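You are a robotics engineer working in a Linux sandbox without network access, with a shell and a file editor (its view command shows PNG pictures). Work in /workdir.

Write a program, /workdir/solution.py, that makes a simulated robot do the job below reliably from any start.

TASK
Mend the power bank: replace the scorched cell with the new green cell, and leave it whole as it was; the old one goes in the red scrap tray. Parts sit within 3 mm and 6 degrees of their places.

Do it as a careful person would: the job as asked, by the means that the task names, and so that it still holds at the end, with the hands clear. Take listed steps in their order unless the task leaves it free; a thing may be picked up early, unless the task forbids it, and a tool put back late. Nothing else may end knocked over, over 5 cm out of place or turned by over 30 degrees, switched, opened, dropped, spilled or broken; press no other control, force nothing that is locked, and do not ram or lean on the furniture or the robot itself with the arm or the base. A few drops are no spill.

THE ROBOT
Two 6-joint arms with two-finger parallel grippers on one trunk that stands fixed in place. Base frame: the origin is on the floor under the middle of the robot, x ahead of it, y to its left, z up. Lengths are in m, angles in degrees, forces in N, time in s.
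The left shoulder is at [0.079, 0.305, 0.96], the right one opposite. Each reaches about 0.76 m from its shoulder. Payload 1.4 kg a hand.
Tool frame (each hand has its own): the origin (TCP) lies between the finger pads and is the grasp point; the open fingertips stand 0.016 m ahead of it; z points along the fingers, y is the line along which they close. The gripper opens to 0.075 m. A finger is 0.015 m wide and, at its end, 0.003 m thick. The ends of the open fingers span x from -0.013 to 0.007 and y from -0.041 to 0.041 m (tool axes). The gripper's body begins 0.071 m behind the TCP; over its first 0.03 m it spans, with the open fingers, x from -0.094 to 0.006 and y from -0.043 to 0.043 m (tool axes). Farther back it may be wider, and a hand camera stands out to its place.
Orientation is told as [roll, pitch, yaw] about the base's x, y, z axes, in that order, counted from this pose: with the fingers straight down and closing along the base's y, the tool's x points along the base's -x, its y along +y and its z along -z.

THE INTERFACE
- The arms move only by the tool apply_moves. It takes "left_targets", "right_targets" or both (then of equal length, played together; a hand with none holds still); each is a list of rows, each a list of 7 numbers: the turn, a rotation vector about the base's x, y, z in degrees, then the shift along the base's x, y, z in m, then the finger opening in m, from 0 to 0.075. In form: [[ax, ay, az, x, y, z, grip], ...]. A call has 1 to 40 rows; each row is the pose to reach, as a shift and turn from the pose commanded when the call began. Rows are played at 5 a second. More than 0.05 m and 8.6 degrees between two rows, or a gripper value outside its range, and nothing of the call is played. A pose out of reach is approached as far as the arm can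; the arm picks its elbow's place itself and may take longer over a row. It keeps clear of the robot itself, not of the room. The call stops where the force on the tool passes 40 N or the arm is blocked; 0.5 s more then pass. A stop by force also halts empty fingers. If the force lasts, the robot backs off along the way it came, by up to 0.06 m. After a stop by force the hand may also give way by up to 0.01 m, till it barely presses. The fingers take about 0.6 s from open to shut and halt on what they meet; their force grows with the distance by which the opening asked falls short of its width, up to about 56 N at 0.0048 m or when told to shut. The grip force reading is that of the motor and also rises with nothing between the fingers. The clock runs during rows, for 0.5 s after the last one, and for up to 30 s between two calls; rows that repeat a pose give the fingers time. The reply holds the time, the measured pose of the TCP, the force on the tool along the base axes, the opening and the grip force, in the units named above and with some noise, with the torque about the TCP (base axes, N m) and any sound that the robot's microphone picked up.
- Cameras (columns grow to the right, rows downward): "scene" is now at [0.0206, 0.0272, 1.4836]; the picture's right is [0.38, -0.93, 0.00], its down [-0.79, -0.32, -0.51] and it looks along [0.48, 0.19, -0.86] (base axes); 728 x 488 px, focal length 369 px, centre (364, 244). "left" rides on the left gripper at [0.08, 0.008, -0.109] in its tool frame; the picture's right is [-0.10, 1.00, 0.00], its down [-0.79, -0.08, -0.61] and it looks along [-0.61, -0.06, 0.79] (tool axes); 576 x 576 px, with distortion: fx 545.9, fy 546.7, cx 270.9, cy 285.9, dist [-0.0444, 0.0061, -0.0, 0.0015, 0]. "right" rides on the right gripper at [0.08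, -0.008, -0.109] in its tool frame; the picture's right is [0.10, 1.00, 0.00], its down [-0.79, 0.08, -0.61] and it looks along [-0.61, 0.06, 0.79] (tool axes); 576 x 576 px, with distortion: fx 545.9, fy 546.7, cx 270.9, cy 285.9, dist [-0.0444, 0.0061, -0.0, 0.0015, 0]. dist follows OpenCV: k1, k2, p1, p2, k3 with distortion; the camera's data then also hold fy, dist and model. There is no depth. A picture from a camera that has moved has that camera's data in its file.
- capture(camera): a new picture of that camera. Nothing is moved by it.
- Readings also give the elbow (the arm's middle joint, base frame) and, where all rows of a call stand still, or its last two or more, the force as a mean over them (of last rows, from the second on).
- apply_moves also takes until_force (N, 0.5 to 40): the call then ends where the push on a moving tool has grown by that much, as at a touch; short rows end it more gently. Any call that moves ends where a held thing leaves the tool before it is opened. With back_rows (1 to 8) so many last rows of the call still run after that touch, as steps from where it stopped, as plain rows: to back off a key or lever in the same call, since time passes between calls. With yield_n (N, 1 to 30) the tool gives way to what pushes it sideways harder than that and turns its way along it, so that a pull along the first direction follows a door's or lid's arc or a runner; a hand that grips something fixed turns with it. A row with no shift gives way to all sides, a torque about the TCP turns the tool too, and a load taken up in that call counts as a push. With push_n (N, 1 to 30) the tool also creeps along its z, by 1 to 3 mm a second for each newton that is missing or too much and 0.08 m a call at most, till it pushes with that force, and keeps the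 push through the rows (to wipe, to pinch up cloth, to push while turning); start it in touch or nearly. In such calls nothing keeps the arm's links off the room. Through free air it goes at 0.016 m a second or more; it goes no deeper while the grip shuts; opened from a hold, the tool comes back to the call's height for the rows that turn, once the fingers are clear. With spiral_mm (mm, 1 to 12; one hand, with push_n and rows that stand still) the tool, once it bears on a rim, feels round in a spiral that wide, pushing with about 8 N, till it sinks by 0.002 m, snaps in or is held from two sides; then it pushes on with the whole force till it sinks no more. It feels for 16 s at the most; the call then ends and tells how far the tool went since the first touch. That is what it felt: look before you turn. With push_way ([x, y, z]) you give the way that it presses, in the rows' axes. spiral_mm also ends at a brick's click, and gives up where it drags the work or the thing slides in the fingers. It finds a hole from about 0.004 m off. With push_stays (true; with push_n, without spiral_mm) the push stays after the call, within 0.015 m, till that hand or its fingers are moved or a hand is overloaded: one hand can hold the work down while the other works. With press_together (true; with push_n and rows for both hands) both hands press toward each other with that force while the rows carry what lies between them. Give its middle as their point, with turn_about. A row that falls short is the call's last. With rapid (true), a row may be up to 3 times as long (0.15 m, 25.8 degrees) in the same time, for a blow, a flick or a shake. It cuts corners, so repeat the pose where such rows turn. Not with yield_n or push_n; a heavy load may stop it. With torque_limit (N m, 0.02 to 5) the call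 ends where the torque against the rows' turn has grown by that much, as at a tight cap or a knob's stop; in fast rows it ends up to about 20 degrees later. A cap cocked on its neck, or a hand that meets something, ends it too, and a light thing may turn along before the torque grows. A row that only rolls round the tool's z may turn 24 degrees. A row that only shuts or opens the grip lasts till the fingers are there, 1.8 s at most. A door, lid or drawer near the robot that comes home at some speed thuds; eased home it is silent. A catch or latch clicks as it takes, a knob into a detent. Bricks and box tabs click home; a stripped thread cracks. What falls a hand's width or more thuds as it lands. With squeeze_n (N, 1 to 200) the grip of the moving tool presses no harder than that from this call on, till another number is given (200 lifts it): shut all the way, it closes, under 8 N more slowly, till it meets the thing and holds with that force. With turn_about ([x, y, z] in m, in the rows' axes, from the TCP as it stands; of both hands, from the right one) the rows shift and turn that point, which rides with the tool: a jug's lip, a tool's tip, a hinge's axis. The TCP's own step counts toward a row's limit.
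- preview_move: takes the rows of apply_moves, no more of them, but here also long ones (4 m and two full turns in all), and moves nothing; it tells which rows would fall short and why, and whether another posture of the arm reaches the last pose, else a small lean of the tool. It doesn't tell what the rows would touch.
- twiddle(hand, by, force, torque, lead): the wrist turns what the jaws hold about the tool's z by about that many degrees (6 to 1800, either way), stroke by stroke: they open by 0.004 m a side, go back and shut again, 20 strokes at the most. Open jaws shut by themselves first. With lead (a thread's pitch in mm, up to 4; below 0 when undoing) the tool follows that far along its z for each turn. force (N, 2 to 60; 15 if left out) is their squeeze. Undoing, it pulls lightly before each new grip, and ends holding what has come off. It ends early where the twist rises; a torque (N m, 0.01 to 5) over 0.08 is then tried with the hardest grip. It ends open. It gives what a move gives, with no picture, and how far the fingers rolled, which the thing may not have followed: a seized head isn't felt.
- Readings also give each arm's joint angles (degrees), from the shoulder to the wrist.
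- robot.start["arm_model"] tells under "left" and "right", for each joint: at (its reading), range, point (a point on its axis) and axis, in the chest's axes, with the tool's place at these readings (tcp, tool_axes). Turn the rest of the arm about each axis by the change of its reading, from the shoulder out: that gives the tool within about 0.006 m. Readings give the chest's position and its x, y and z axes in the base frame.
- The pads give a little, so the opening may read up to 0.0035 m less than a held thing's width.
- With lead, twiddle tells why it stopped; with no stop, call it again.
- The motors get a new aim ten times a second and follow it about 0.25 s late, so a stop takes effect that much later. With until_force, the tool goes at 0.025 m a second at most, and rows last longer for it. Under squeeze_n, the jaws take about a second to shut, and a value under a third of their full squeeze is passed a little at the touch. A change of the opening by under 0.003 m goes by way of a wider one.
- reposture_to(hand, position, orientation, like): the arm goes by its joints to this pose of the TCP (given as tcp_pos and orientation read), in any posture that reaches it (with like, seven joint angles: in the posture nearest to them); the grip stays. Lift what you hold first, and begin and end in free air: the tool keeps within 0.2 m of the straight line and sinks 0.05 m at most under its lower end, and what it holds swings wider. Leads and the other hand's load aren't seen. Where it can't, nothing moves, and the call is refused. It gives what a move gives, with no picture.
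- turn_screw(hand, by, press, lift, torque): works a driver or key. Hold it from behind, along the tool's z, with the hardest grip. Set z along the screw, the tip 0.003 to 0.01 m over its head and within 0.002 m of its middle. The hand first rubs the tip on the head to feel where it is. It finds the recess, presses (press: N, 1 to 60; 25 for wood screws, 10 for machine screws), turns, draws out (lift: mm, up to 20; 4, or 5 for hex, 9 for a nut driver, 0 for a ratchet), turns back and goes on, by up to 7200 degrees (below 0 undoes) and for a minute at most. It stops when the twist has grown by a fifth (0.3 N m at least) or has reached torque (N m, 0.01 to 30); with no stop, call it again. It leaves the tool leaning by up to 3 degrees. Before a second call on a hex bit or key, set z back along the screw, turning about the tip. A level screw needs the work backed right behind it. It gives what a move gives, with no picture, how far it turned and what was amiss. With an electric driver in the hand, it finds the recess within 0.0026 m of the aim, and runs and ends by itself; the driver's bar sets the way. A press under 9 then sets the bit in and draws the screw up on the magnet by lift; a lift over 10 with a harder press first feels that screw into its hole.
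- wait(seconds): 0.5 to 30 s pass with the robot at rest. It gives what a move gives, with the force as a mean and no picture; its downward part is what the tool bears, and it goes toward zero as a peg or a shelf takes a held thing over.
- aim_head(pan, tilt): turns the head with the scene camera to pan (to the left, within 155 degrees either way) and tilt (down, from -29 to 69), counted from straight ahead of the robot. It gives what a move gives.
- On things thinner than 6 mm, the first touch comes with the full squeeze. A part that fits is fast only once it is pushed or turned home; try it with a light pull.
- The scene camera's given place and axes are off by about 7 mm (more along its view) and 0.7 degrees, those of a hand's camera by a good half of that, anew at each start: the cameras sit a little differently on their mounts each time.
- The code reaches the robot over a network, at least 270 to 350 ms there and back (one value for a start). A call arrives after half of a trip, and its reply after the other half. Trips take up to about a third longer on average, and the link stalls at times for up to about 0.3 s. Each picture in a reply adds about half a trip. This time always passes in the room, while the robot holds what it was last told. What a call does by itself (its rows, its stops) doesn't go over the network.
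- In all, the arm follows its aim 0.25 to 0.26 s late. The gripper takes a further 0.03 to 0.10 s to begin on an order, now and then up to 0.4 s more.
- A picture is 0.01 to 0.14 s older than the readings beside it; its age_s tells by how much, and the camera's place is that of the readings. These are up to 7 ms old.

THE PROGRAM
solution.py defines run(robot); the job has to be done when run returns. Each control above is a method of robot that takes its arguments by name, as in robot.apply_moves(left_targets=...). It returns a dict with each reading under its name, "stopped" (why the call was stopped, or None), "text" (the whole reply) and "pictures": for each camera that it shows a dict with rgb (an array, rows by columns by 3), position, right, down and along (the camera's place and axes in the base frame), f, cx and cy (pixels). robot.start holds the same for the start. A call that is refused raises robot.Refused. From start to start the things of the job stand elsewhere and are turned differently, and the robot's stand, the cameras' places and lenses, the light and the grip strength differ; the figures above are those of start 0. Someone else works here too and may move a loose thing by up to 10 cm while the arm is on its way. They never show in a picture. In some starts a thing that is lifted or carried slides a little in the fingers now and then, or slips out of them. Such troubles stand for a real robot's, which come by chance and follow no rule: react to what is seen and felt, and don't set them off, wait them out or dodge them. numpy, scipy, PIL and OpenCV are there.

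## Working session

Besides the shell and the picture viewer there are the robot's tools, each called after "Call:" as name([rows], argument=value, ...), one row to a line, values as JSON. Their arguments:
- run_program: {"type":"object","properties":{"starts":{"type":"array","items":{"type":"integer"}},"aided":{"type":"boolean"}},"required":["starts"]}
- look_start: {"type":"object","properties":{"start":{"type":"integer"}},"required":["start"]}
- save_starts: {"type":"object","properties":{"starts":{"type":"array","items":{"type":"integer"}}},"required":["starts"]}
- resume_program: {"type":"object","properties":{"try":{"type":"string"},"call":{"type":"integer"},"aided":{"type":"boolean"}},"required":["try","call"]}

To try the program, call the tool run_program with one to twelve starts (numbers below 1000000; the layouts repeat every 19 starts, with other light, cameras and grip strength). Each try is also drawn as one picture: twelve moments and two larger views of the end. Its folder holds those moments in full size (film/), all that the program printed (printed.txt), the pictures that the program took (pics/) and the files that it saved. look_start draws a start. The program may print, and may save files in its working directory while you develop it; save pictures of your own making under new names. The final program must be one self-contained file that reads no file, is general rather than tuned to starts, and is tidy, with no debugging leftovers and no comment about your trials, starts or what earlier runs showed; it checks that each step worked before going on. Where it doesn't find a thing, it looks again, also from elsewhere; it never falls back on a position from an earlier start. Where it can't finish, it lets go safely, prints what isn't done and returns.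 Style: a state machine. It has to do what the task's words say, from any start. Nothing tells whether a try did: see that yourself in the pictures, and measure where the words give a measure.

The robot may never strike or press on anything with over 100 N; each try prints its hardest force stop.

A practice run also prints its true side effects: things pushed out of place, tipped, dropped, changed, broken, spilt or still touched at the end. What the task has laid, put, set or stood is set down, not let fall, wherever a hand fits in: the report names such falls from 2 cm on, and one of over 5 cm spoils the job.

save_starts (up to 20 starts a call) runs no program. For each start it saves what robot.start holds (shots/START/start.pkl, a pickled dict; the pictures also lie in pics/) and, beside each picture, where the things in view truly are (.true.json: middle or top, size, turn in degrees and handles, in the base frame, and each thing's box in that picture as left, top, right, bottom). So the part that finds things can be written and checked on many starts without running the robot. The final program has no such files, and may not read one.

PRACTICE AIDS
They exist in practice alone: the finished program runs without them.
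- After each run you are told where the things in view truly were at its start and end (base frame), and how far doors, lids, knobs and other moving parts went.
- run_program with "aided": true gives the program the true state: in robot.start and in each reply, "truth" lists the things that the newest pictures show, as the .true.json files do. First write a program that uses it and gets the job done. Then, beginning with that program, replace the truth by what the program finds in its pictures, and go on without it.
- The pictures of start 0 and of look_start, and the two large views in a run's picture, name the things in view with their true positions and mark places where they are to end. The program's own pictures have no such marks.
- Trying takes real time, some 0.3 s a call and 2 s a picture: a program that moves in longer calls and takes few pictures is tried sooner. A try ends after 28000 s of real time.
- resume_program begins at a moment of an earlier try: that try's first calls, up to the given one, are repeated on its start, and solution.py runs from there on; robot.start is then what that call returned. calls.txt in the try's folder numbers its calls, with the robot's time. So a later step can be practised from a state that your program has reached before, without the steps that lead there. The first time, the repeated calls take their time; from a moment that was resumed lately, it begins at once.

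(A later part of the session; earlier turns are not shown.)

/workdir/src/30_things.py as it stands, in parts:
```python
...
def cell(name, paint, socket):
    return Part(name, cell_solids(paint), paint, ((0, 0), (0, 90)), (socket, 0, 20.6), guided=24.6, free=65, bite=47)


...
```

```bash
                cost = pick_cost + place_cost + 0.7 * np.linalg.norm(difference(goal, placed)[:3])
                if cost < best[0]:
                    tool = goal @ inv(plan.hold)
                    cost += self.strain(plan.arm, [tool, shift(z=rise) @ tool], plan.opening, part)
                    if cost < best[0]:
                        best = cost, plan._replace(goal=goal), placed
        if best[1]:
            part.pose = best[2]
        trace("plan", part, best)
        return best[1]

    def vantage(self, arm, point, distance, heading):
        """(cost, tool pose) from which the open hand's camera sees the point, about along the heading."""
        best = np.inf, None
        for swing, (pitch, cost) in itertools.product(sorted(range(-160, 181, 20), key=abs), PITCH_COSTS.items()):
            cost += abs(swing) / 15
            if cost < best[0]:
                tool = backed(shift(*point) @ pointing(heading + swing, pitch), distance)
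                best = min(best, (cost + self.strain(arm, [tool], OPEN), tool), key=lambda entry: entry[0])
        return best

    def travel(self, arm, goal):
        """Go to the joint angles by the lowest way that keeps the hand and its load clear of everything."""
        def room_at(joints):
            tool = arm.pose_at(joints)
            room = self.room(tool, arm.gap if arm.load else max(arm.gap, arm.grip), arm.load)
            if not arm.load:
                return room
            points = carry(tool @ arm.hold, arm.load.skin)
            return min(room, self.bench.clearance(points, arm.load).min(), points[:, 2].min())

        def raised(joints, level):
            tool = arm.forward(joints)[0]
            higher = arm.solve(shift(z=max(level - tool[2, 3], 0)) @ tool, joints, limited=False)
            return joints if higher is None else np.clip(higher, *arm.limits)

        if goal is None:
            raise Trouble(f"a place is out of the {arm.side} arm's reach")
        lowest, best = min(arm.forward(joints)[0][2, 3] for joints in (arm.joints, goal)), (np.inf,)
        for rise in (0, 0.02, 0.04, 0.06, 0.09, 0.12, 0.16, 0.2, 0.26):
            if rise < best[0]:
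                corners = [arm.joints, raised(arm.joints, lowest + rise), raised(goal, lowest + rise), goal]
                rooms = np.array([room_at(joints) for joints in arm.sweep(corners, 0.012)])
                cost = rise + np.sum(np.maximum(1 - rooms / MARGIN, 0) ** 3)
                best = min(best, (cost, corners, rooms), key=lambda entry: entry[0])
        _, corners, rooms = best
        trace("note", "travel", arm.side, best[0], rooms[[0, rooms.argmin(), -1]] / MM)
        if rooms.min() < min(rooms[0], rooms[-1], 0) - 2 * MM:
            raise Trouble(f"there is no clear way for the {arm.side} arm")
        arm.play(arm.sweep(corners, 0.016 if arm.load else 0.025) + [goal])

    def go(self, arm, tool):
        self.travel(arm, arm.joints_for(tool))

    def withdraw(self, arm):
        """Fold the arm up and turn it outward, clear of the bench and of the head's view."""
        toward = inv(arm.base)[:3, 3] - arm.pivots[0]
        heading = np.arctan2(toward[1], toward[0]) + (50 if arm.side == "left" else -50) * DEG
        rest = np.r_[heading * arm.axes[0, 2], np.radians([-8, 104, 76, 90, 0])]
        if np.abs(arm.joints - rest).max() > 3 * DEG:
            self.travel(arm, rest)
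E
cat > src/60_job.py <<'E'
# ---------------------------------------------------------------------------
# The job as a state machine: each state is a method that returns the next
# ---------------------------------------------------------------------------

ON_TABLE, IN_TRAY, IN_BANK = "on the table", "in the scrap tray", "in the power bank"
TRIES = 5


class Job:
    def __init__(self, robot):
        self.robot = robot
        self.bench = bench = Bench(robot)
        self.planner = Planner(bench)
        self.steps = [(bench.cover, ON_TABLE), (bench.board, ON_TABLE), (bench.bridge, ON_TABLE), (bench.old, IN_TRAY),
                      (bench.new, IN_BANK), (bench.bridge, IN_BANK), (bench.board, IN_BANK), (bench.cover, IN_BANK)]
        self.part = self.place = self.plan = self.arm = None
        self.troubles = 0

    def run(self):
        state = self.find_bank
        while state:
            trace("state", self, state)
            try:
                state = state()
            except (Trouble, self.robot.Refused) as trouble:
                print(f"{state.__name__}: {trouble}")
                self.troubles += 1
                state = self.recover if self.troubles < TRIES else self.give_up

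    # Finding things

    def find_bank(self):
        if self.bench.find_bank(View(self.robot.start["pictures"]["scene"])):
            return self.survey
        for pan in (0, 35, -35, 70, -70):
            self.robot.aim_head(pan=pan, tilt=55)
            if self.bench.find_bank(self.bench.picture("scene")):
                return self.survey
        print("The power bank is nowhere to be seen.")
        return self.report

    def overview(self):
        for arm in self.bench.arms:
            if not arm.load:
                self.planner.withdraw(arm)
        return self.bench.look_from_head()

    def survey(self):
        bench, look = self.bench, self.overview()
        bench.map_table(look)
        for thing in (bench.tray, bench.new):
            bench.discover(look, thing)
        bench.map_heights(look)
        trace("map", bench, look)
        return self.next_step

    def peer(self, arm, point, distance, heading):
        """Look at a point with the open hand's camera; None if the arm can't get there."""
        _, tool = self.planner.vantage(arm, point, distance, heading)
        if tool is None:
            return None
        arm.grip = OPEN
        self.planner.go(arm, tool)
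        return self.bench.look_from_hand(arm)

    def heading(self):
        ahead = -inv(self.plan.hold)[:3, 0]
        return np.arctan2(ahead[1], ahead[0]) / DEG

    def next_step(self):
        if not self.steps:
            return self.finish
        self.part, self.place = self.steps[0]
        if self.part is self.bench.old and self.part.seated and self.part.pose is None:
            return self.find_scorched
        if self.part.pose is None or self.place == IN_TRAY:
            return self.search
        return self.choose

    def find_scorched(self):
        heading = self.heading()
        for swing in (35, 0, 60, -30):
            look = self.peer(self.arm, (0, 0, 0.085), 0.075, heading + swing * np.cos(heading * DEG))
            if look and self.bench.find_scorched(look):
                return self.next_step
        raise Trouble("no one cell looks scorched")

    def search(self):
        bench, look = self.bench, self.overview()
        for thing in [bench.tray] * (self.place == IN_TRAY) + [self.part] * (self.part.pose is None):
            if not bench.discover(look, thing):
                raise Trouble(f"the {thing.name} is not to be seen")
        return self.choose

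    # Taking a part

    def places(self):
        if self.place == ON_TABLE:
            return self.planner.parking_places(self.part), 0.03
        if self.place == IN_TRAY:
            return self.planner.tray_places(), 0.045
        spins = (0, np.pi) if self.part.round else (0,)
        return [(0, self.part.seat @ turn(Z * spin)) for spin in spins], self.part.free + 0.02

    def choose(self):
        plan = self.planner.plan(self.part, *self.places())
        if plan is None:
            raise Trouble(f"neither hand can put the {self.part.name} {self.place}")
        self.plan, self.arm = plan, plan.arm
        for arm in self.bench.arms:
            if arm is not self.arm:
                self.planner.withdraw(arm)
        return self.approach if self.arm.sights else self.calibrate

    def calibrate(self):
        for swing, distance in ((0, 0.11), (30, 0.08), (-30, 0.08)):
            self.peer(self.arm, (0, 0, 0.1), distance, self.heading() + swing)
        if not self.arm.sights:
            raise Trouble(f"the {self.arm.side} hand's camera does not see the vise")
        return self.choose

    def grasp_pose(self):
        return self.part.pose @ inv(self.plan.hold)

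    def approach(self):
        """Come down to the part in stages, making sure at each that it is still where it was."""
        arm, part, bench = self.arm, self.part, self.bench
        arm.grip = self.plan.opening
        self.planner.go(arm, backed(self.grasp_pose(), 0.06))
        for distance in (0.015, 0):
            look = bench.look_from_hand(arm)
            if part.seated:
                if not part.snaps and not part.round:
                    bench.measure(look, part, part.seat, spread(0.5, 0.5))
            elif not bench.measure(look, part, part.pose, level_spread(part.pose, 0.1 if part.round else 3, 5)):
                arm.glide(backed(self.grasp_pose(), 0.07))
                if not bench.discover(bench.look_from_hand(arm), part):
                    part.pose = None
                raise Trouble(f"the {part.name} is not where it was")
            arm.settle(backed(self.grasp_pose(), distance), 0.6 * MM + distance / 10, step=0.008)
        return self.grasp

    def grasp(self):
        arm, part = self.arm, self.part
        arm.set_grip(0)
        if abs(arm.gap - self.plan.width) > 3.5 * MM:
            raise Trouble(f"the fingers did not close on the {part.name}")
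        arm.load, arm.hold = part, inv(arm.pose) @ part.pose
        arm.hold[1, 3] = 0
        return self.lift

    def check_load(self):
        if self.arm.gap < self.plan.width - 4 * MM:
            raise Trouble(f"the {self.part.name} slipped out of the fingers")

    def lift(self):
        arm, part = self.arm, self.part
        rise, part.seated = (part.free if part.seated else 0) + 0.018, False
        arm.glide(shift(z=rise) @ arm.pose, step=3 * MM, touching=True)
        self.check_load()
        self.bench.look_from_hand(arm)
        return self.line_up if self.place == IN_BANK else self.carry_over

    # Putting it down

    def over(self, height, aside=(0, 0)):
        """The tool's pose that holds the part that high over its goal."""
        return shift(*aside, height) @ self.plan.goal @ inv(self.arm.hold)

    def height(self):
        return (self.part.pose - self.plan.goal)[2, 3]

    def carry_over(self):
        arm, bench = self.arm, self.bench
        self.planner.go(arm, self.over(0.04 if self.place == IN_TRAY else 0.02))
        self.check_load()
        look = bench.look_from_hand(arm)
        if self.place == IN_TRAY:
            tray, before = bench.tray, bench.tray.pose
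            if not (bench.measure(look, tray, before, level_spread(before, 3, 5)) or bench.discover(look, tray)):
                raise Trouble("the scrap tray is not where it was")
            self.plan = self.plan._replace(goal=shift(*(tray.pose - before)[:3, 3]) @ self.plan.goal)
        return self.set_down

    def set_down(self):
        """Lower the part until it stays behind the command."""
        self.arm.settle(self.over(6 * MM), 1.5 * MM, step=6 * MM)
        for height in np.arange(0, -15, -2.5) * MM:
            self.arm.glide(self.over(height), step=2 * MM, touching=True)
            self.check_load()
            trace("note", "down", height / MM, self.height() / MM)
            if self.height() > height + 2.5 * MM:
                return self.release
        raise Trouble(f"the {self.part.name} met nothing to rest on")

    def line_up(self):
        """See the part and the bank together, first from beside the bank and then from right above it."""
        arm, part = self.arm, self.part
        self.planner.go(arm, self.over(part.free + 0.012, (0, -0.03)))
        self.check_load()
        self.bench.look_from_hand(arm)
        arm.settle(self.over(part.free + 6 * MM), 1.5 * MM, step=8 * MM)
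        for _ in range(3):
            arm.settle(self.over(part.guided + 3 * MM), 0.4 * MM, step=4 * MM)
            self.check_load()
            self.bench.look_from_hand(arm)
            trace("note", "lined", tw(inv(self.plan.goal) @ part.pose))
            if np.linalg.norm((part.pose - self.plan.goal)[:2, 3]) < 0.5 * MM:
                break
        return self.insert

    def insert(self):
        """Lower the part onto its guides, feeling round for them wherever it stays behind."""
        arm, part, aside = self.arm, self.part, np.zeros(2)
        arm.heard = ""
        for height in np.linspace(part.guided - 4 * MM, 0, int(part.guided / 0.009) + 2):
            arm.glide(self.over(height, aside), step=1.5 * MM, touching=True)
            trace("note", "insert", height / MM, tw(inv(self.plan.goal) @ part.pose))
            for radius in (1, 1.8, 2.6, 3.4, None):
                self.check_load()
                if self.height() < max(height + 3 * MM, 4 * MM):
                    break
                if radius is None:
                    raise Trouble(f"the {part.name} does not go in")
                circle = [aside + radius * MM * np.array([np.cos(a), np.sin(a)]) for a in np.arange(13) * 30 * DEG]
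                arm.play([arm.joints_for(self.over(height - 1 * MM, at), arm.joints) for at in circle + [aside]], True)
                trace("note", "wiggle", radius, tw(inv(self.plan.goal) @ part.pose))
        return self.press

    def press(self):
        """Push the part home: until it clicks if it has a catch, else until it rests."""
        arm, part = self.arm, self.part
        for depth in np.arange(3, 25 if part.snaps else 4, 3) * MM:
            if "click" in arm.heard:
                break
            arm.glide(self.over(-depth), step=3 * MM, touching=True)
            trace("note", "press", depth / MM, tw(inv(self.plan.goal) @ part.pose))
        return self.release

    def let_go(self):
        arm = self.arm
        arm.glide(arm.pose, touching=True)
        arm.load = None
        arm.set_grip(self.plan.opening)
        arm.glide(backed(arm.pose, 0.05), step=8 * MM)

    def release(self):
        self.let_go()
        return self.verify

    def verify(self):
        """See that the part is where it should be, now that it is free of the fingers."""
        part, goal = self.part, self.plan.goal
        look = self.bench.look_from_hand(self.arm)
        if not self.bench.measure(look, part, part.pose, spread(2, 2)):
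            trace("note", "VERIFY FAILED")
        off = to_twist(inv(goal) @ part.pose)
        trace("note", "verify", tw(inv(goal) @ part.pose))
        if self.place == IN_BANK:
            if abs(off[5]) > 2 * MM:
                raise Trouble(f"the {part.name} is not seated")
            part.pose, part.seated = part.seat, True
        self.steps.pop(0)
        self.troubles = 0
        return self.next_step

    # Ending

    def recover(self):
        arm = self.arm
        if arm and arm.load and arm.gap > self.plan.width - 4 * MM:
            arm.glide(shift(z=max(self.part.free + 0.012 - self.height(), 0)) @ arm.pose, step=4 * MM, touching=True)
            return self.line_up if self.place == IN_BANK else self.carry_over
        if arm and arm.grip == 0:
            lost = arm.load
            self.let_go()
            if lost:
                lost.pose = None
        return self.next_step

    def give_up(self):
        return self.report

    def finish(self):
        for arm in self.bench.arms:
            self.planner.withdraw(arm)
        return self.report

    def report(self):
        for part, place in self.steps:
            print(f"Not done: putting the {part.name} {place}.")
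        if not self.steps:
            print("The power bank is mended.")


def run(robot):
    Job(robot).run()
E
cat > tracing.py <<'E'
# dev-only hooks, appended by build.py
import sys,time; sys.path.insert(0,'/workdir')
from rec import Rec
np.set_printoptions(precision=2,suppress=True,linewidth=220)
_T={'log':sys.stdout,'robot':None,'t0':time.process_time(),'draw':True,'dir':'.'}
_N={'cover':'blue cover','charging board':'charging board','contact bridge':'orange contact bridge','scorched cell':'scorched cell','new cell':'new green cell','scrap tray':'red scrap tray'}
def tw(T): t=to_twist(T); return np.r_[t[:3]/DEG,t[3:]/MM]
def _w(*a):
    print(f"{_T['robot'].n:4d}",*[round(float(x),2) if isinstance(x,(float,np.floating)) else x for x in a],file=_T['log'],flush=True)
def _true(name):
    r=_T['robot']; c=[t for t in r.start.get('truth') or [] if t['name']=='blue cover']
    t=[t for t in r.last.get('truth') or [] if t['name']==_N.get(name) and 'centre' in t]
    if not c or not t: return ''
    c=c[0]; t=t[0]; B=shift(*c['centre'][:2],.73)@turn(Z*c['yaw']*DEG)
    return f"TRUE {carry(inv(B),t['centre'])/MM} yaw {t['yaw']-c['yaw']} tilt {t['tilt']}"
def _draw(look,shape,T,others,col):
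    if not _T['draw']: return
    n=_T['robot'].n
    if _T.get('n')!=n: _T['n']=n; _T['im']=cv2.resize((255*(np.clip(look.view.rgb[:,:,::-1],0,255)/255)**.75).astype('uint8'),None,fx=1.5,fy=1.5,interpolation=cv2.INTER_CUBIC)
    im=_T['im']
    for p in shape.edges(look.view,T,others).pixels: cv2.circle(im,tuple(int(round(x*8)) for x in (p+.5)*1.5-.5),9,col,-1,cv2.LINE_AA,3)
    cv2.imwrite(f"{_T['dir']}/f{n:04d}.jpg",im[::-1,::-1] if im.shape[0]==im.shape[1] else im)
def trace(kind,*a):
    if _T['robot'] is None: return
    if kind=='note': _w('  ',*a)
    elif kind=='state': _w('==',a[1].__name__,a[0].part and a[0].part.name,a[0].place,'cpu',round(time.process_time()-_T['t0']))
    elif kind=='move':
        arm,r,n=a; s=arm.side
        _w('     mv',s[0],n,'t',r['clock'],(arm.pose[:3,3]/MM).round(1),'F',r[s+'_ft_force'],'gap',arm.gap/MM,r[s+'_grip_force'],r['stopped'] or '',*[l for l in r['text'].splitlines() if 'heard' in l])
    elif kind=='vise':
        b,arm,look,f=a; d=difference(inv(f.pose)@inv(arm.mount),arm.pose)
        creep=tw(inv(arm.forward(arm.motors)[0])@arm.base@look.view.pose@inv(arm.given_mount))[3:]
        _w('   vise',f.match,round(f.support),'corr',np.r_[d[:3]/DEG,d[3:]/MM],'creep',creep,'q',(arm.joints/DEG).round())
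        fast=(b.vise,b.rack,*(p for p in (b.board,b.cover) if p.seated)); _draw(look,joined(fast),f.pose,b.around(look,*fast),(0,0,255))
        _draw(look,*look.own[0],[],(255,255,0))
    elif kind=='hold':
        b,arm,look,n,w=a; p=arm.load; f=w if w.match>n.match+.04 else n
        _w('   hold',p.name,n.match,tw(arm.mount@n.pose@inv(arm.hold)),w.match,tw(arm.mount@w.pose@inv(arm.hold)),'mid',carry(look.camera@f.pose,p.middle)/MM,_true(p.name))
        _draw(look,p.shape,f.pose,b.around(look,p),(0,255,255))
    elif kind=='measure':
        b,t,look,g,f,there=a
        _w('   measure',t.name,there,f.match,round(f.support),tw(inv(g)@look.camera@f.pose),'mid',carry(look.camera@f.pose,t.middle)/MM,_true(t.name))
        _draw(look,t.shape,f.pose,b.around(look,t),(255,0,255) if there else (255,255,255))
    elif kind=='plan':
        p,best=a
        if best[1]:
            pl=best[1]; T=best[2]@inv(pl.hold)
            _w('   plan',p.name,best[0],pl.arm.side,'tool z',T[:3,2],'goal',tw(pl.goal))
def run(robot):
    robot=Rec(robot); _T['robot']=robot; _T['log']=open('log.txt','w')
    Job(robot).run()
E
cat > build.py <<'E'
import glob,sys,re
s='\n\n'.join(open(f).read() for f in sorted(glob.glob('/workdir/src/*.py')))
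if 'final' in sys.argv: s=''.join(l for l in s.splitlines(True) if not l.lstrip().startswith('trace('))
else: s+='\n\n'+open('/workdir/tracing.py').read()
open('/workdir/solution.py','w').write(s); compile(s,'solution.py','exec'); print(len(s.splitlines()),'lines')
E
sed -i "s#^np.set_printoptions(precision=2,suppress=True,linewidth=200)#exec(compile(open('/workdir/tracing.py').read(),'/workdir/tracing.py','exec')); TR=_T#" dev.py
cat > tplan.py <<'E'
# offline planning test on recorded head pictures with an ideal robot
from dev import *
from rec import *
import dev,time
class Fake:
    class Refused(Exception): pass
    def __init__(s,L): s.start=s.last=L[0][2]; s.pic=L[-1][2]; s.n=0
    def aim_head(s,**k): pass
    def capture(s,camera): s.last=s.pic; return s.pic
def play(self,path,touching=False,**o):
    self.joints=self.motors=path[-1]; self.update_pose()
Arm.play=play
ims=[]
for p in sorted(glob.glob('runs/00[78]_*')):
    if len(sys.argv)>1 and p[-2:] not in sys.argv[1:]: continue
    L=load(p+'/rec.pkl'); r=Fake(L)
    if L[-1][0]!='capture': r.pic=L[0][2]
    TR['robot']=r; TR['draw']=False; TR['log']=open('/tmp/tp.txt','w') if len(sys.argv)!=2 else sys.stdout
    t0=time.time(); j=Job(r); b=j.bench; j.find_bank(); j.survey(); out=[p[-2:],int(p[-2:])%19,L[-1][0][:3]]
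    tr={t['name']:t for l in L for t in l[2].get('truth') or [] if 'centre' in t}
    for th,n in ((b.new,'new green cell'),(b.tray,'red scrap tray')):
        if th.pose is None or th.pose[2,2]<.5:
            out.append('MISS' if th.pose is None else 'LYING'); out.append(n); c=tr.get(n,{'centre':(.482,.334),'yaw':0}); th.pose=b.plate.pose@shift(*c['centre'][:2],.73)@turn(Z*c['yaw']*DEG)
    b.old.pose=b.old.seat=b.new.seat=b.cells.pop(2).seat
    for k,(part,place) in enumerate(j.steps):
        j.part,j.place=part,place
        pl=j.planner.plan(part,*j.places())
        if pl is None: out.append('NOPLAN '+part.name); break
        j.plan,j.arm=pl,pl.arm; a=pl.arm
        if not a.sights: a.learn(a.pose@a.mount,spread(1,1))
        try:
            for o in b.arms:
                if o is not a: j.planner.withdraw(o)
            a.grip=a.gap=pl.opening; T=j.grasp_pose(); j.planner.go(a,backed(T,.06)); a.glide(T); r0=j.planner.room(T,pl.opening,part)
            a.gap=pl.width; a.load,a.hold=part,pl.hold; a.glide(shift(z=(part.free if part.seated else 0)+.018)@a.pose); part.seated=False
            j.planner.go(a,j.over(part.free+.012,(0,-.03)) if place==IN_BANK else j.over(.04 if place==IN_TRAY else .02)); a.glide(j.over(0)); r1=j.planner.room(a.pose,pl.opening,part)
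            a.load=None; a.gap=pl.opening; a.glide(backed(a.pose,.05)); part.seated=place==IN_BANK
        except Trouble as e: out.append(f'TROUBLE {part.name} {e}'); break
        out.append(f"{a.side[0]}{np.degrees(np.arccos(-T[2,2])):.0f}:{r0/MM:.0f}/{r1/MM:.0f}")
        if k==3:
            im=np.dstack([b.bare*120+60]*3).astype('uint8'); im[...,2]+=(b.heights*600).astype('uint8')*(~b.bare)
            for t,c in ((b.vise,(0,0,0)),(b.tray,(0,0,255)),(b.cover,(255,0,0)),(b.board,(0,90,0)),(b.bridge,(0,128,255)),(b.new,(0,255,0)),(b.old,(0,0,0))): im[t.distance(GRID+.006*Z)<0]=c
            im=cv2.resize(im.transpose(1,0,2)[::-1][60:210,30:220].copy(),None,fx=1.6,fy=1.6,interpolation=0); cv2.putText(im,str(out[1]),(5,18),0,.6,(0,255,255)); ims.append(im)
    print(*out,round(time.time()-t0),flush=True)
mont(ims,'v/m.png',5)
E
export OMP_NUM_THREADS=1 OPENBLAS_NUM_THREADS=1; python build.py && time python tplan.py 19
```

```text
1399 lines
   0    bank 0.89 0.8
   0    travel left 0.0 [160.35 117.01 117.49]
   0    travel right 0.0 [130.13 130.13 143.7 ]
   0    head vise 0.8 56.0
   0    measure scrap tray True 0.9 20 [-0.04 -0.01  0.91  1.    0.35 -0.16] mid [-197.83  -78.86   11.84] TRUE [-200.11  -79.9    12.  ] yaw 0.0 tilt 0
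   0    measure new cell True 0.77 5 [ 0.01 -0.01  0.    0.4   1.81  0.07] mid [  85.17 -103.51   32.67] TRUE [  86.97 -102.53   33.  ] yaw -62.0 tilt 0
   0    plan cover 5.58 left tool z [ 0.26  0.   -0.97] goal [   0.    0.    0.  -40. -156.    0.]
   0    travel left 0.0 [114.74  25.28  25.28]
   0    travel left 0.09 [18.15 18.15 20.  ]
   0    plan charging board 4.67 left tool z [ 0.26  0.   -0.97] goal [   0.    0.    0. -172.   48.    0.]
   0    travel left 0.0 [15.88 15.88 37.56]
   0    travel left 0.1 [18.   14.97 20.  ]
   0    plan contact bridge 7.98 left tool z [ 0.42  0.   -0.91] goal [  0.   0.   0. 176.  56.   0.]
   0    travel left 0.0 [29.54 20.25 31.91]
   0    travel left 0.07 [18.   14.27 14.27]
   0    plan scorched cell 3.9 left tool z [ 0.26  0.   -0.97] goal [  -0.04   -0.02  -19.09 -197.83  -78.86    3.84]
   0    travel left 0.09 [15.03 15.03 18.3 ]
   0    travel left 0.92 [ 1.4  1.4 20. ]
   0    plan new cell 3.67 left tool z [ 0.26  0.   -0.97] goal [ 0.   0.   0.  10.5  0.  20.6]
   0    travel left 0.0 [28.86 17.57 38.35]
   0    travel left 0.33 [18.07  9.01  9.01]
   0    plan contact bridge 4.01 left tool z [ 0.42  0.   -0.91] goal [ 0.   0.   0.   0.   0.  85.7]
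   0    travel left 0.12 [12.8  12.8  15.33]
   0    travel left 0.17 [14.27 13.38 14.06]
   0    plan charging board 2.35 left tool z [ 0.26  0.   -0.97] goal [ 0.   0.   0.   0.   0.  94.7]
   0    travel left 0.02 [24.93 16.44 37.56]
   0    travel left 0.13 [18.   14.07 14.07]
   0    plan cover 0.58 left tool z [ 0.26  0.   -0.97] goal [ 0.  0.  0.  0.  0. 38.]
   0    travel left 0.0 [31.26 21.8  24.11]
   0    travel left 0.09 [18.   12.76 12.91]
19 0 app l15:14/32 l15:10/18 l25:10/14 l15:8/27 l15:35/8 l25:14/10 l15:18/10 l15:32/14 23
real	0m24.329s
user	0m20.910s
sys	0m0.245s
```

```bash
cd /workdir && export OMP_NUM_THREADS=1 OPENBLAS_NUM_THREADS=1; sed -i 's/guided=24.6, free=65/guided=24.6, free=80/' src/30_things.py; python build.py; time python tplan.py
```

```text
1399 lines
19 0 app l15:14/32 l15:10/18 l25:10/14 l15:8/27 l15:35/8 l25:14/10 l15:18/10 l15:32/14 23
20 1 cap r25:14/60 r15:10/18 r15:10/18 r25:8/27 l35:52/8 r15:18/10 r15:18/10 r25:37/14 25
21 2 cap l15:14/43 l15:10/18 l15:10/18 l15:8/19 l15:64/8 l15:18/10 l15:18/10 l15:43/14 23
22 3 cap r25:14/47 r15:10/18 r15:10/18 r25:8/27 r15:58/8 r15:18/10 r15:18/10 r25:54/14 23
23 4 cap r25:14/58 r15:10/18 r15:10/17 r25:8/27 r25:47/8 r15:17/10 r15:18/10 r25:58/14 20
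24 5 sta MISS new green cell r25:14/58 r15:10/18 r15:10/13 r25:8/27 r15:24/8 r15:13/10 r15:18/10 r25:58/14 18
25 6 cap l15:14/67 l15:10/18 l15:10/17 l15:8/9 l15:18/8 l5:17/10 l5:18/10 l15:67/14 18
26 7 cap l15:14/19 l15:10/18 l15:10/18 NOPLAN scorched cell 10
27 8 cap l15:14/47 l15:10/18 l15:10/17 l15:8/27 l15:24/8 l15:17/10 l15:18/10 l15:47/14 14
28 9 sta l15:14/20 l15:10/18 l15:10/18 NOPLAN scorched cell 10
29 10 cap l15:14/33 l15:10/18 l15:10/18 l15:8/27 l25:22/8 l15:18/10 l15:18/10 l15:33/14 16
30 11 cap l15:14/67 l15:10/18 l15:10/18 l15:8/25 l15:19/8 l15:18/10 l15:18/10 l15:67/14 15
31 12 cap l15:14/58 l15:10/18 l15:10/18 l15:8/14 l15:37/8 l15:18/10 l15:18/10 l15:58/14 18
32 13 cap r25:14/39 r15:10/18 r15:10/17 r25:8/27 r25:47/8 r15:18/10 r15:18/10 r25:46/14 19
33 14 cap r25:14/54 r15:10/18 r15:10/18 r25:8/27 r25:59/8 r15:18/10 r15:18/10 r25:54/14 21
34 15 sta LYING new green cell MISS red scrap tray r35:14/65 r15:10/18 r15:10/18 r25:8/1 r25:19/8 r15:18/10 r15:18/10 r25:66/14 22
35 16 app MISS new green cell l15:14/22 l15:10/18 l15:10/14 l15:8/27 NOPLAN new cell 11
36 17 cap r15:14/61 r15:10/18 r15:10/18 r15:8/27 r15:17/8 r15:18/10 r15:18/10 r15:61/14 18
37 18 app MISS new green cell l15:14/53 l15:10/18 l25:10/17 l15:8/20 l35:5/8 l25:17/10 l15:18/10 l15:53/14 16
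real	5m43.152s
user	5m13.641s
sys	0m1.402s
```

View /workdir/v/m.png

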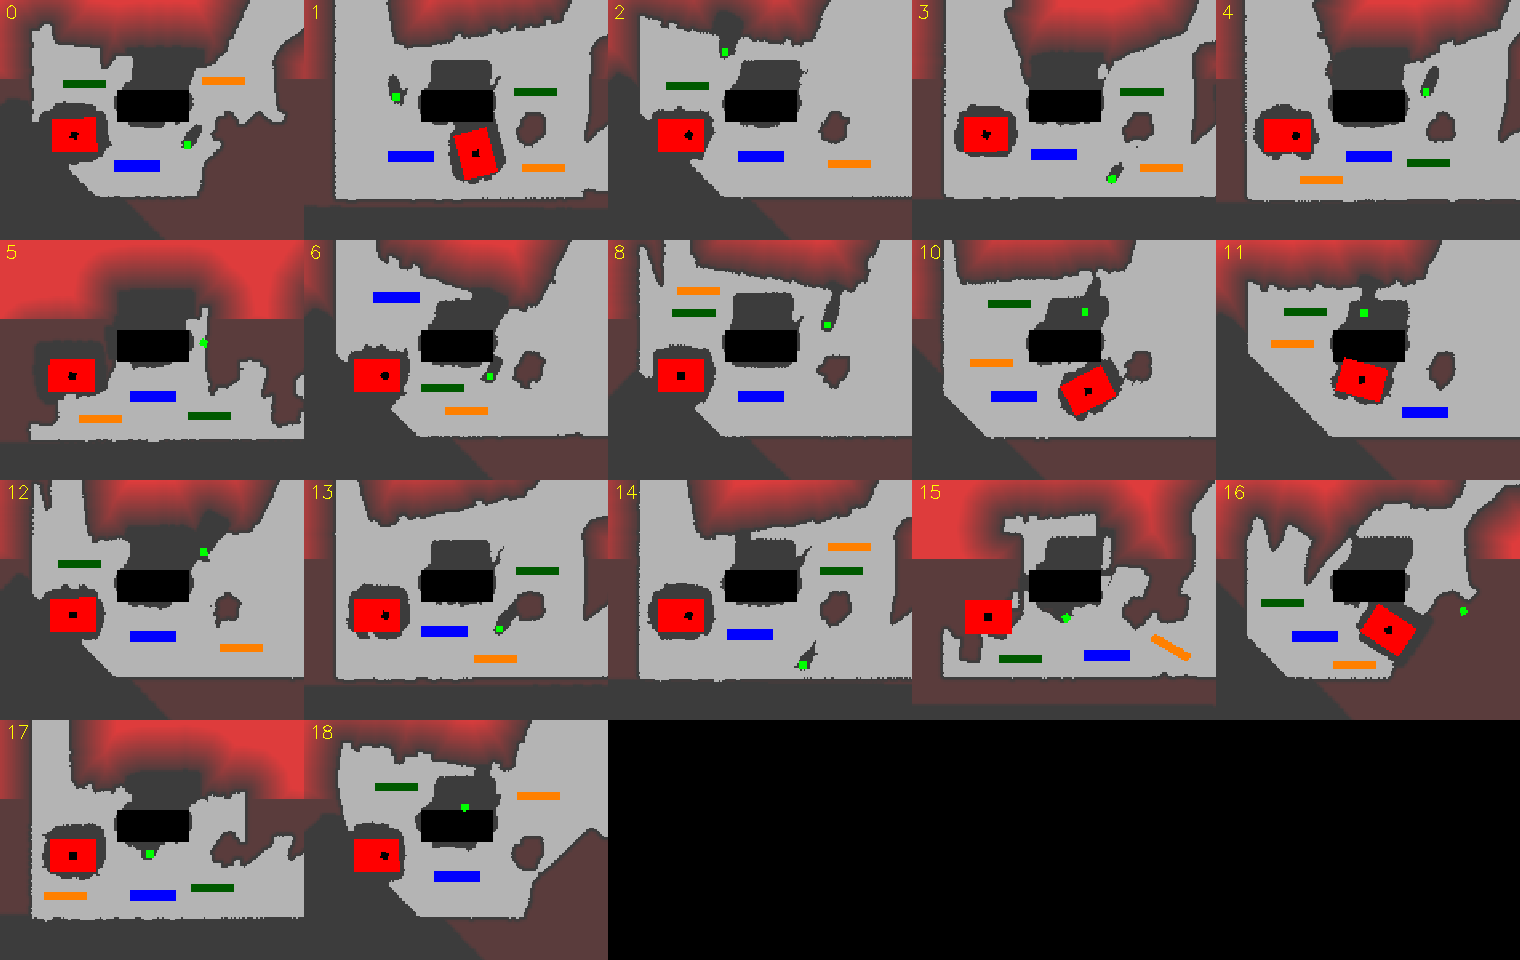

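Call:
run_program(starts=[0], aided=true)

```text
start 0: the program ran to its end; ended at 581 s after 320 calls; force stops 0; side effects: none; picture: runs/009_start0/film.png
truly, at the start (base frame, m): new green cell middle [0.456, 0.149, 0.763], turned -107.0 degrees; blue cover middle [0.467, 0.283, 0.807], turned -45.0 degrees; red scrap tray top [0.269, 0.368, 0.734], turned -45.0 degrees; red scrap tray middle [0.269, 0.368, 0.742], turned -45.0 degrees; power bank leaflet middle [0.614, 0.469, 0.863], turned -50.0 degrees; small monitor middle [0.255, 0.728, 0.775], turned -45.0 degrees; wooden monitor holder middle [0.255, 0.728, 0.739], turned -45.0 degrees
truly, at the end (base frame, m): blue cover middle [0.467, 0.283, 0.807], turned -45.0 degrees; scorched cell middle [0.27, 0.363, 0.767], turned -65.0 degrees; red scrap tray top [0.269, 0.368, 0.734], turned -45.0 degrees; red scrap tray middle [0.269, 0.368, 0.742], turned -45.0 degrees; small monitor middle [0.255, 0.728, 0.775], turned -45.0 degrees; wooden monitor holder middle [0.255, 0.728, 0.739], turned -45.0 degrees; power bank leaflet middle [0.614, 0.469, 0.863], turned -50.0 degrees
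The power bank is mended.
```

View /workdir/runs/009_start0/film.png

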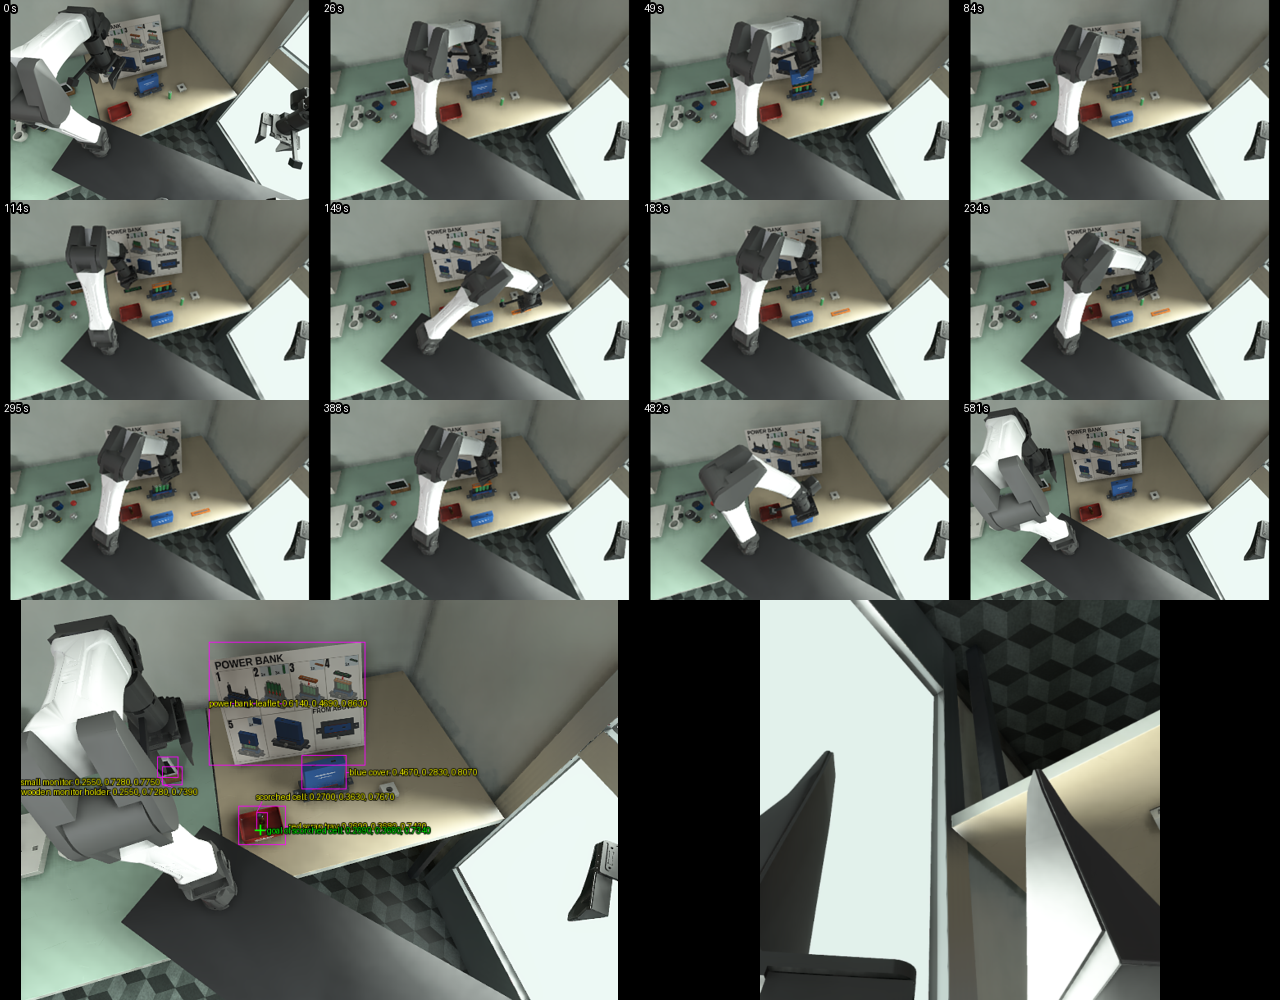

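```bash
cd /workdir; grep -v " mv " runs/009_start0/log.txt | grep -v "travel" | cut -c1-230 | sed 's/  */ /g' | head -90
```

```text
 0 == find_bank None None cpu 1
 0 bank 0.92 0.79
 0 == survey None None cpu 1
 4 head vise 0.79 73.0
 4 measure scrap tray True 0.89 28 [-0.06 -0.02 -0.34 0.14 0.56 -0.26] mid [-201.54 -79.43 11.74] TRUE [-200.11 -79.9 12. ] yaw 0.0 tilt 0
 4 measure new cell True 0.84 10 [0.02 0.01 0.02 0.63 0.44 0.03] mid [ 87.86 -103.28 32.63] TRUE [ 86.97 -102.53 33. ] yaw -62.0 tilt 0
 4 == next_step None None cpu 2
 4 == choose cover on the table cpu 2
 4 plan cover 5.08 left tool z [ 0.26 0. -0.97] goal [ 0. 0. 0. -48. -180. 0.]
 4 == calibrate cover on the table cpu 3
 6 mount 0.94 [-0.07 -0.01 -0.2 -0.38 2.16 -0.68]
 6 vise 0.88 167 corr [ 1.22 -2.16 1.29 5.26 15.8 5.02] creep [ 0.9 -0.46 -0.12] q [ -4. 22. 90. 58. 79. -48.]
 8 mount 0.82 [-0.06 -0. -0.17 -0.36 2.15 -0.67]
 8 vise 0.8 261 corr [ 0.16 -0.07 0.04 0.51 -0.52 -0.55] creep [ 0.68 -0.27 0.28] q [ 1. 21. 98. 49. 87. -14.]
 10 mount 0.91 [-0.08 -0.1 -0.18 -0.37 2.19 -0.75]
 10 vise 0.73 244 corr [-0.25 -0.09 -0.2 0.56 0.91 -0.26] creep [ 0.85 -0.81 0.25] q [ -3. 30. 84. 64. 76. -78.]
 10 == choose cover on the table cpu 4
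 10 plan cover 2.08 left tool z [ 0.26 0. -0.97] goal [ 0. 0. 0. -48. -180. 0.]
 10 == approach cover on the table cpu 5
 12 mount 0.92 [-0.16 -0.01 -0.35 -0.34 2.12 -0.71]
 12 vise 0.82 225 corr [ 0.1 -0.05 -0.01 0.11 -0.09 -0.21] creep [ 0.95 -0.59 -0.14] q [ -1. 26. 93. 53. 80. -46.]
 14 mount 0.91 [-0.16 -0.02 -0.34 -0.34 2.13 -0.72]
 14 vise 0.81 237 corr [-0.08 0. -0.02 -0.11 -0.02 -0.13] creep [ 0.86 -0.45 0.45] q [ 2. 32. 93. 46. 80. -43.]
 17 == grasp cover on the table cpu 6
 18 == lift cover on the table cpu 6
 20 hold cover 0.81 [-0.04 0.01 0.07 -0.2 -0.1 0.38] 0.81 [-0.04 0.01 0.07 -0.21 -0.1 0.39] mid [ -1.64 -1.87 166.74] TRUE [ -0.71 -2.12 166. ] yaw 0.0 tilt 0
 20 vise 0.64 16 corr [-0. -0.03 -0.05 0.26 0.02 -0.06] creep [ 0.86 -0.33 0.27] q [ 2. 29. 80. 62. 81. -42.]
 20 == carry_over cover on the table cpu 7
 22 hold cover 0.7 [ 0.04 0.05 -0.08 -0.09 -0.02 0.13] 0.7 [ 0.04 0.05 -0.08 -0.1 -0.02 0.14] mid [ -49.57 -182.88 60.31] TRUE [ -51.62 -181.73 60. ] yaw 1.0 tilt 0
 22 vise 0.84 9 corr [ 0.16 -0. 0.19 -1.97 1.88 0.24] creep [ 0.82 -0.16 0.02] q [ 24. 8. 135. 25. 85. -20.]
 22 == set_down cover on the table cpu 8
 27 down 0.0 0.81
 28 down -2.5 -0.51
 29 down -5.0 -0.41
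 29 == release cover on the table cpu 8
 32 == verify cover on the table cpu 8
 33 mount 0.88 [-0.16 -0. -0.39 -0.31 2.12 -0.77]
 33 vise 0.85 43 corr [ 0.37 -0.13 0.19 -2.32 2.18 0.34] creep [ 0.8 -0.48 -0.26] q [ 21. 0. 137. 30. 85. -24.]
 33 measure cover True 0.69 121 [-0.86 -1.07 0.73 0.65 2.19 -0.57] mid [ -48.37 -176.29 38.37] TRUE [ -50.91 -176.78 39. ] yaw 0.0 tilt 0
 33 verify [-0.82 -0.95 0.45 0.29 3.15 -0.77]
 33 == next_step cover on the table cpu 8
 33 == choose charging board on the table cpu 8
 33 plan charging board 3.82 left tool z [ 0.26 0. -0.97] goal [ 0. 0. 0. -164. 76. 0.]
 33 == approach charging board on the table cpu 9
 35 mount 0.89 [-0.01 -0.04 -0.12 -0.21 2.22 -0.85]
 35 vise 0.78 365 corr [ 0.03 -0.22 -0.05 -0.38 0.52 -0.54] creep [ 0.9 -0.26 -0.13] q [ -1. 25. 92. 54. 80. -45.]
 37 mount 0.9 [-0.01 -0.04 -0.1 -0.21 2.22 -0.86]
 37 vise 0.78 482 corr [-0.03 -0.11 -0.09 -0.35 0.05 -0.09] creep [ 0.81 -0.6 -0.05] q [ 1. 31. 92. 48. 80. -43.]
 42 == grasp charging board on the table cpu 11
 43 == lift charging board on the table cpu 11
 45 hold charging board 0.74 [-0.82 0.03 0.09 -0.08 -0.09 0.21] 0.74 [-1.04 0.04 0.13 -0.09 -0.11 0.21] mid [ 0.72 0.05 128.85] TRUE [ 0.71 -0.71 130. ] yaw 0.0 tilt 0
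 45 vise 0.76 125 corr [ 0.05 0.01 -0.1 0.37 -0.32 -0.1 ] creep [ 0.89 -0.4 -0.09] q [ 2. 32. 89. 51. 81. -42.]
 45 == carry_over charging board on the table cpu 11
 47 hold charging board 0.76 [-0.38 0.35 0.12 0.78 0.12 -1.18] 0.75 [-0.44 0.44 0.14 0.92 0.13 -1.42] mid [-162.58 75.74 31.15] TRUE [-161.93 71.42 31. ] yaw 0.0 tilt 1
 47 vise 0.63 45 corr [-0.02 -0.35 -0.25 0.02 -2.37 1.03] creep [ 0.74 -0.26 -0.19] q [-23. 37. 106. 35. 76. -69.]
 47 == set_down charging board on the table cpu 12
 50 down 0.0 2.27
 51 down -2.5 2.19
 51 == release charging board on the table cpu 12
 54 == verify charging board on the table cpu 12
 55 mount 0.82 [ 0.01 -0.04 -0.13 -0.32 2.22 -0.77]
 55 vise 0.52 40 corr [-0.04 -0.31 -0.18 0.56 -0.83 -0.47] creep [ 1.29 -0.41 -0.16] q [-28. 34. 105. 40. 76. -72.]
 55 measure charging board True 0.86 247 [ 0.64 0.27 -0.13 2.11 -1.1 -2.52] mid [-161.63 77.58 9.18] TRUE [-161.93 75.66 8. ] yaw 0.0 tilt 0
 55 verify [ 1.16 0.22 -0.02 2.34 1.75 0.6 ]
 55 == next_step charging board on the table cpu 13
 55 == choose contact bridge on the table cpu 13
 55 plan contact bridge 4.34 left tool z [ 0.26 0. -0.97] goal [ 0. 0. 0. 172. -180. 0.]
 55 == approach contact bridge on the table cpu 14
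 57 vise 0.69 206 corr [ 0.05 -0.07 -0.01 0.51 -0.49 -0.44] creep [ 0.77 -0.3 0.09] q [ -1. 26. 93. 53. 80. -46.]
 57 measure contact bridge True 0.94 192 [-0.06 0.08 0.09 -0.02 0.04 0.22] mid [-0.01 0.04 90.47] TRUE [ 0. 0. 90.] yaw 0.0 tilt 0
 59 vise 0.8 230 corr [ 0.13 -0.03 0.07 0.05 -0.03 -0.34] creep [ 0.95 -0.4 -0.02] q [ 1. 32. 94. 46. 81. -43.]
 59 measure contact bridge True 0.9 219 [-0.13 0.01 0.02 0.28 -0.17 0.1 ] mid [ 0.28 -0.16 90.35] TRUE [ 0. 0. 90.] yaw 0.0 tilt 0
 67 == grasp contact bridge on the table cpu 15
 68 == lift contact bridge on the table cpu 15
 70 hold contact bridge 0.88 [ 0.2 0.06 0.32 -0.41 0. -0.42] 0.88 [ 0.25 0.08 0.31 -0.4 0.01 -0.45] mid [ -0.64 -1.41 122.79] TRUE [ -1.41 -1.41 123. ] yaw 0.0 tilt 0
 70 vise 0.75 179 corr [ 0.17 -0.03 0.01 -0.37 0.37 -0.27] creep [ 1.01 -0.27 0.15] q [ 2. 32. 89. 51. 80. -42.]
 70 == carry_over contact bridge on the table cpu 16
 72 hold contact bridge 0.66 [-0.08 0.21 0.14 0.16 0.02 -0.42] 0.68 [-1.53 0.07 0.37 0.04 -0.27 -0.11] mid [ 171.07 -179.68 26.6 ] TRUE [ 170.41 -180.31 24. ] yaw 0.0 tilt 1
 72 vise 0.0 0 corr [ 0. -0. -0. 0. -0. 0.] creep [ 1.22 -2.01 0.59] q [ 33. 54. 73. 40. 88. -11.]
 72 == set_down contact bridge on the table cpu 17
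 76 down 0.0 2.56
 76 == release contact bridge on the table cpu 17
 79 == verify contact bridge on the table cpu 17
 80 vise 0.0 0 corr [ 0. -0. 0. 0. -0. 0.] creep [ 0.63 -0.41 0.22] q [ 32. 47. 82. 38. 87. -12.]
 80 measure contact bridge False 0.6 132 [-0.74 0.26 0.08 -0.18 -0.61 -0.93] mid [ 172.87 -181.02 6.49] TRUE [ 171.83 -178.9 4. ] yaw 0.0 tilt 0
 80 VERIFY FAILED
 80 verify [-0.41 -0.27 0.11 1.04 -0.5 2.87]
 80 == next_step contact bridge on the table cpu 17
 80 == find_scorched scorched cell in the scrap tray cpu 17
 82 vise 0.76 295 corr [ 0.18 -0.1 -0.03 -0.51 0.17 -0.19] creep [ 0.65 -0.04 0.35] q [ 2. 23. 100. 45. 89. -8.]
```

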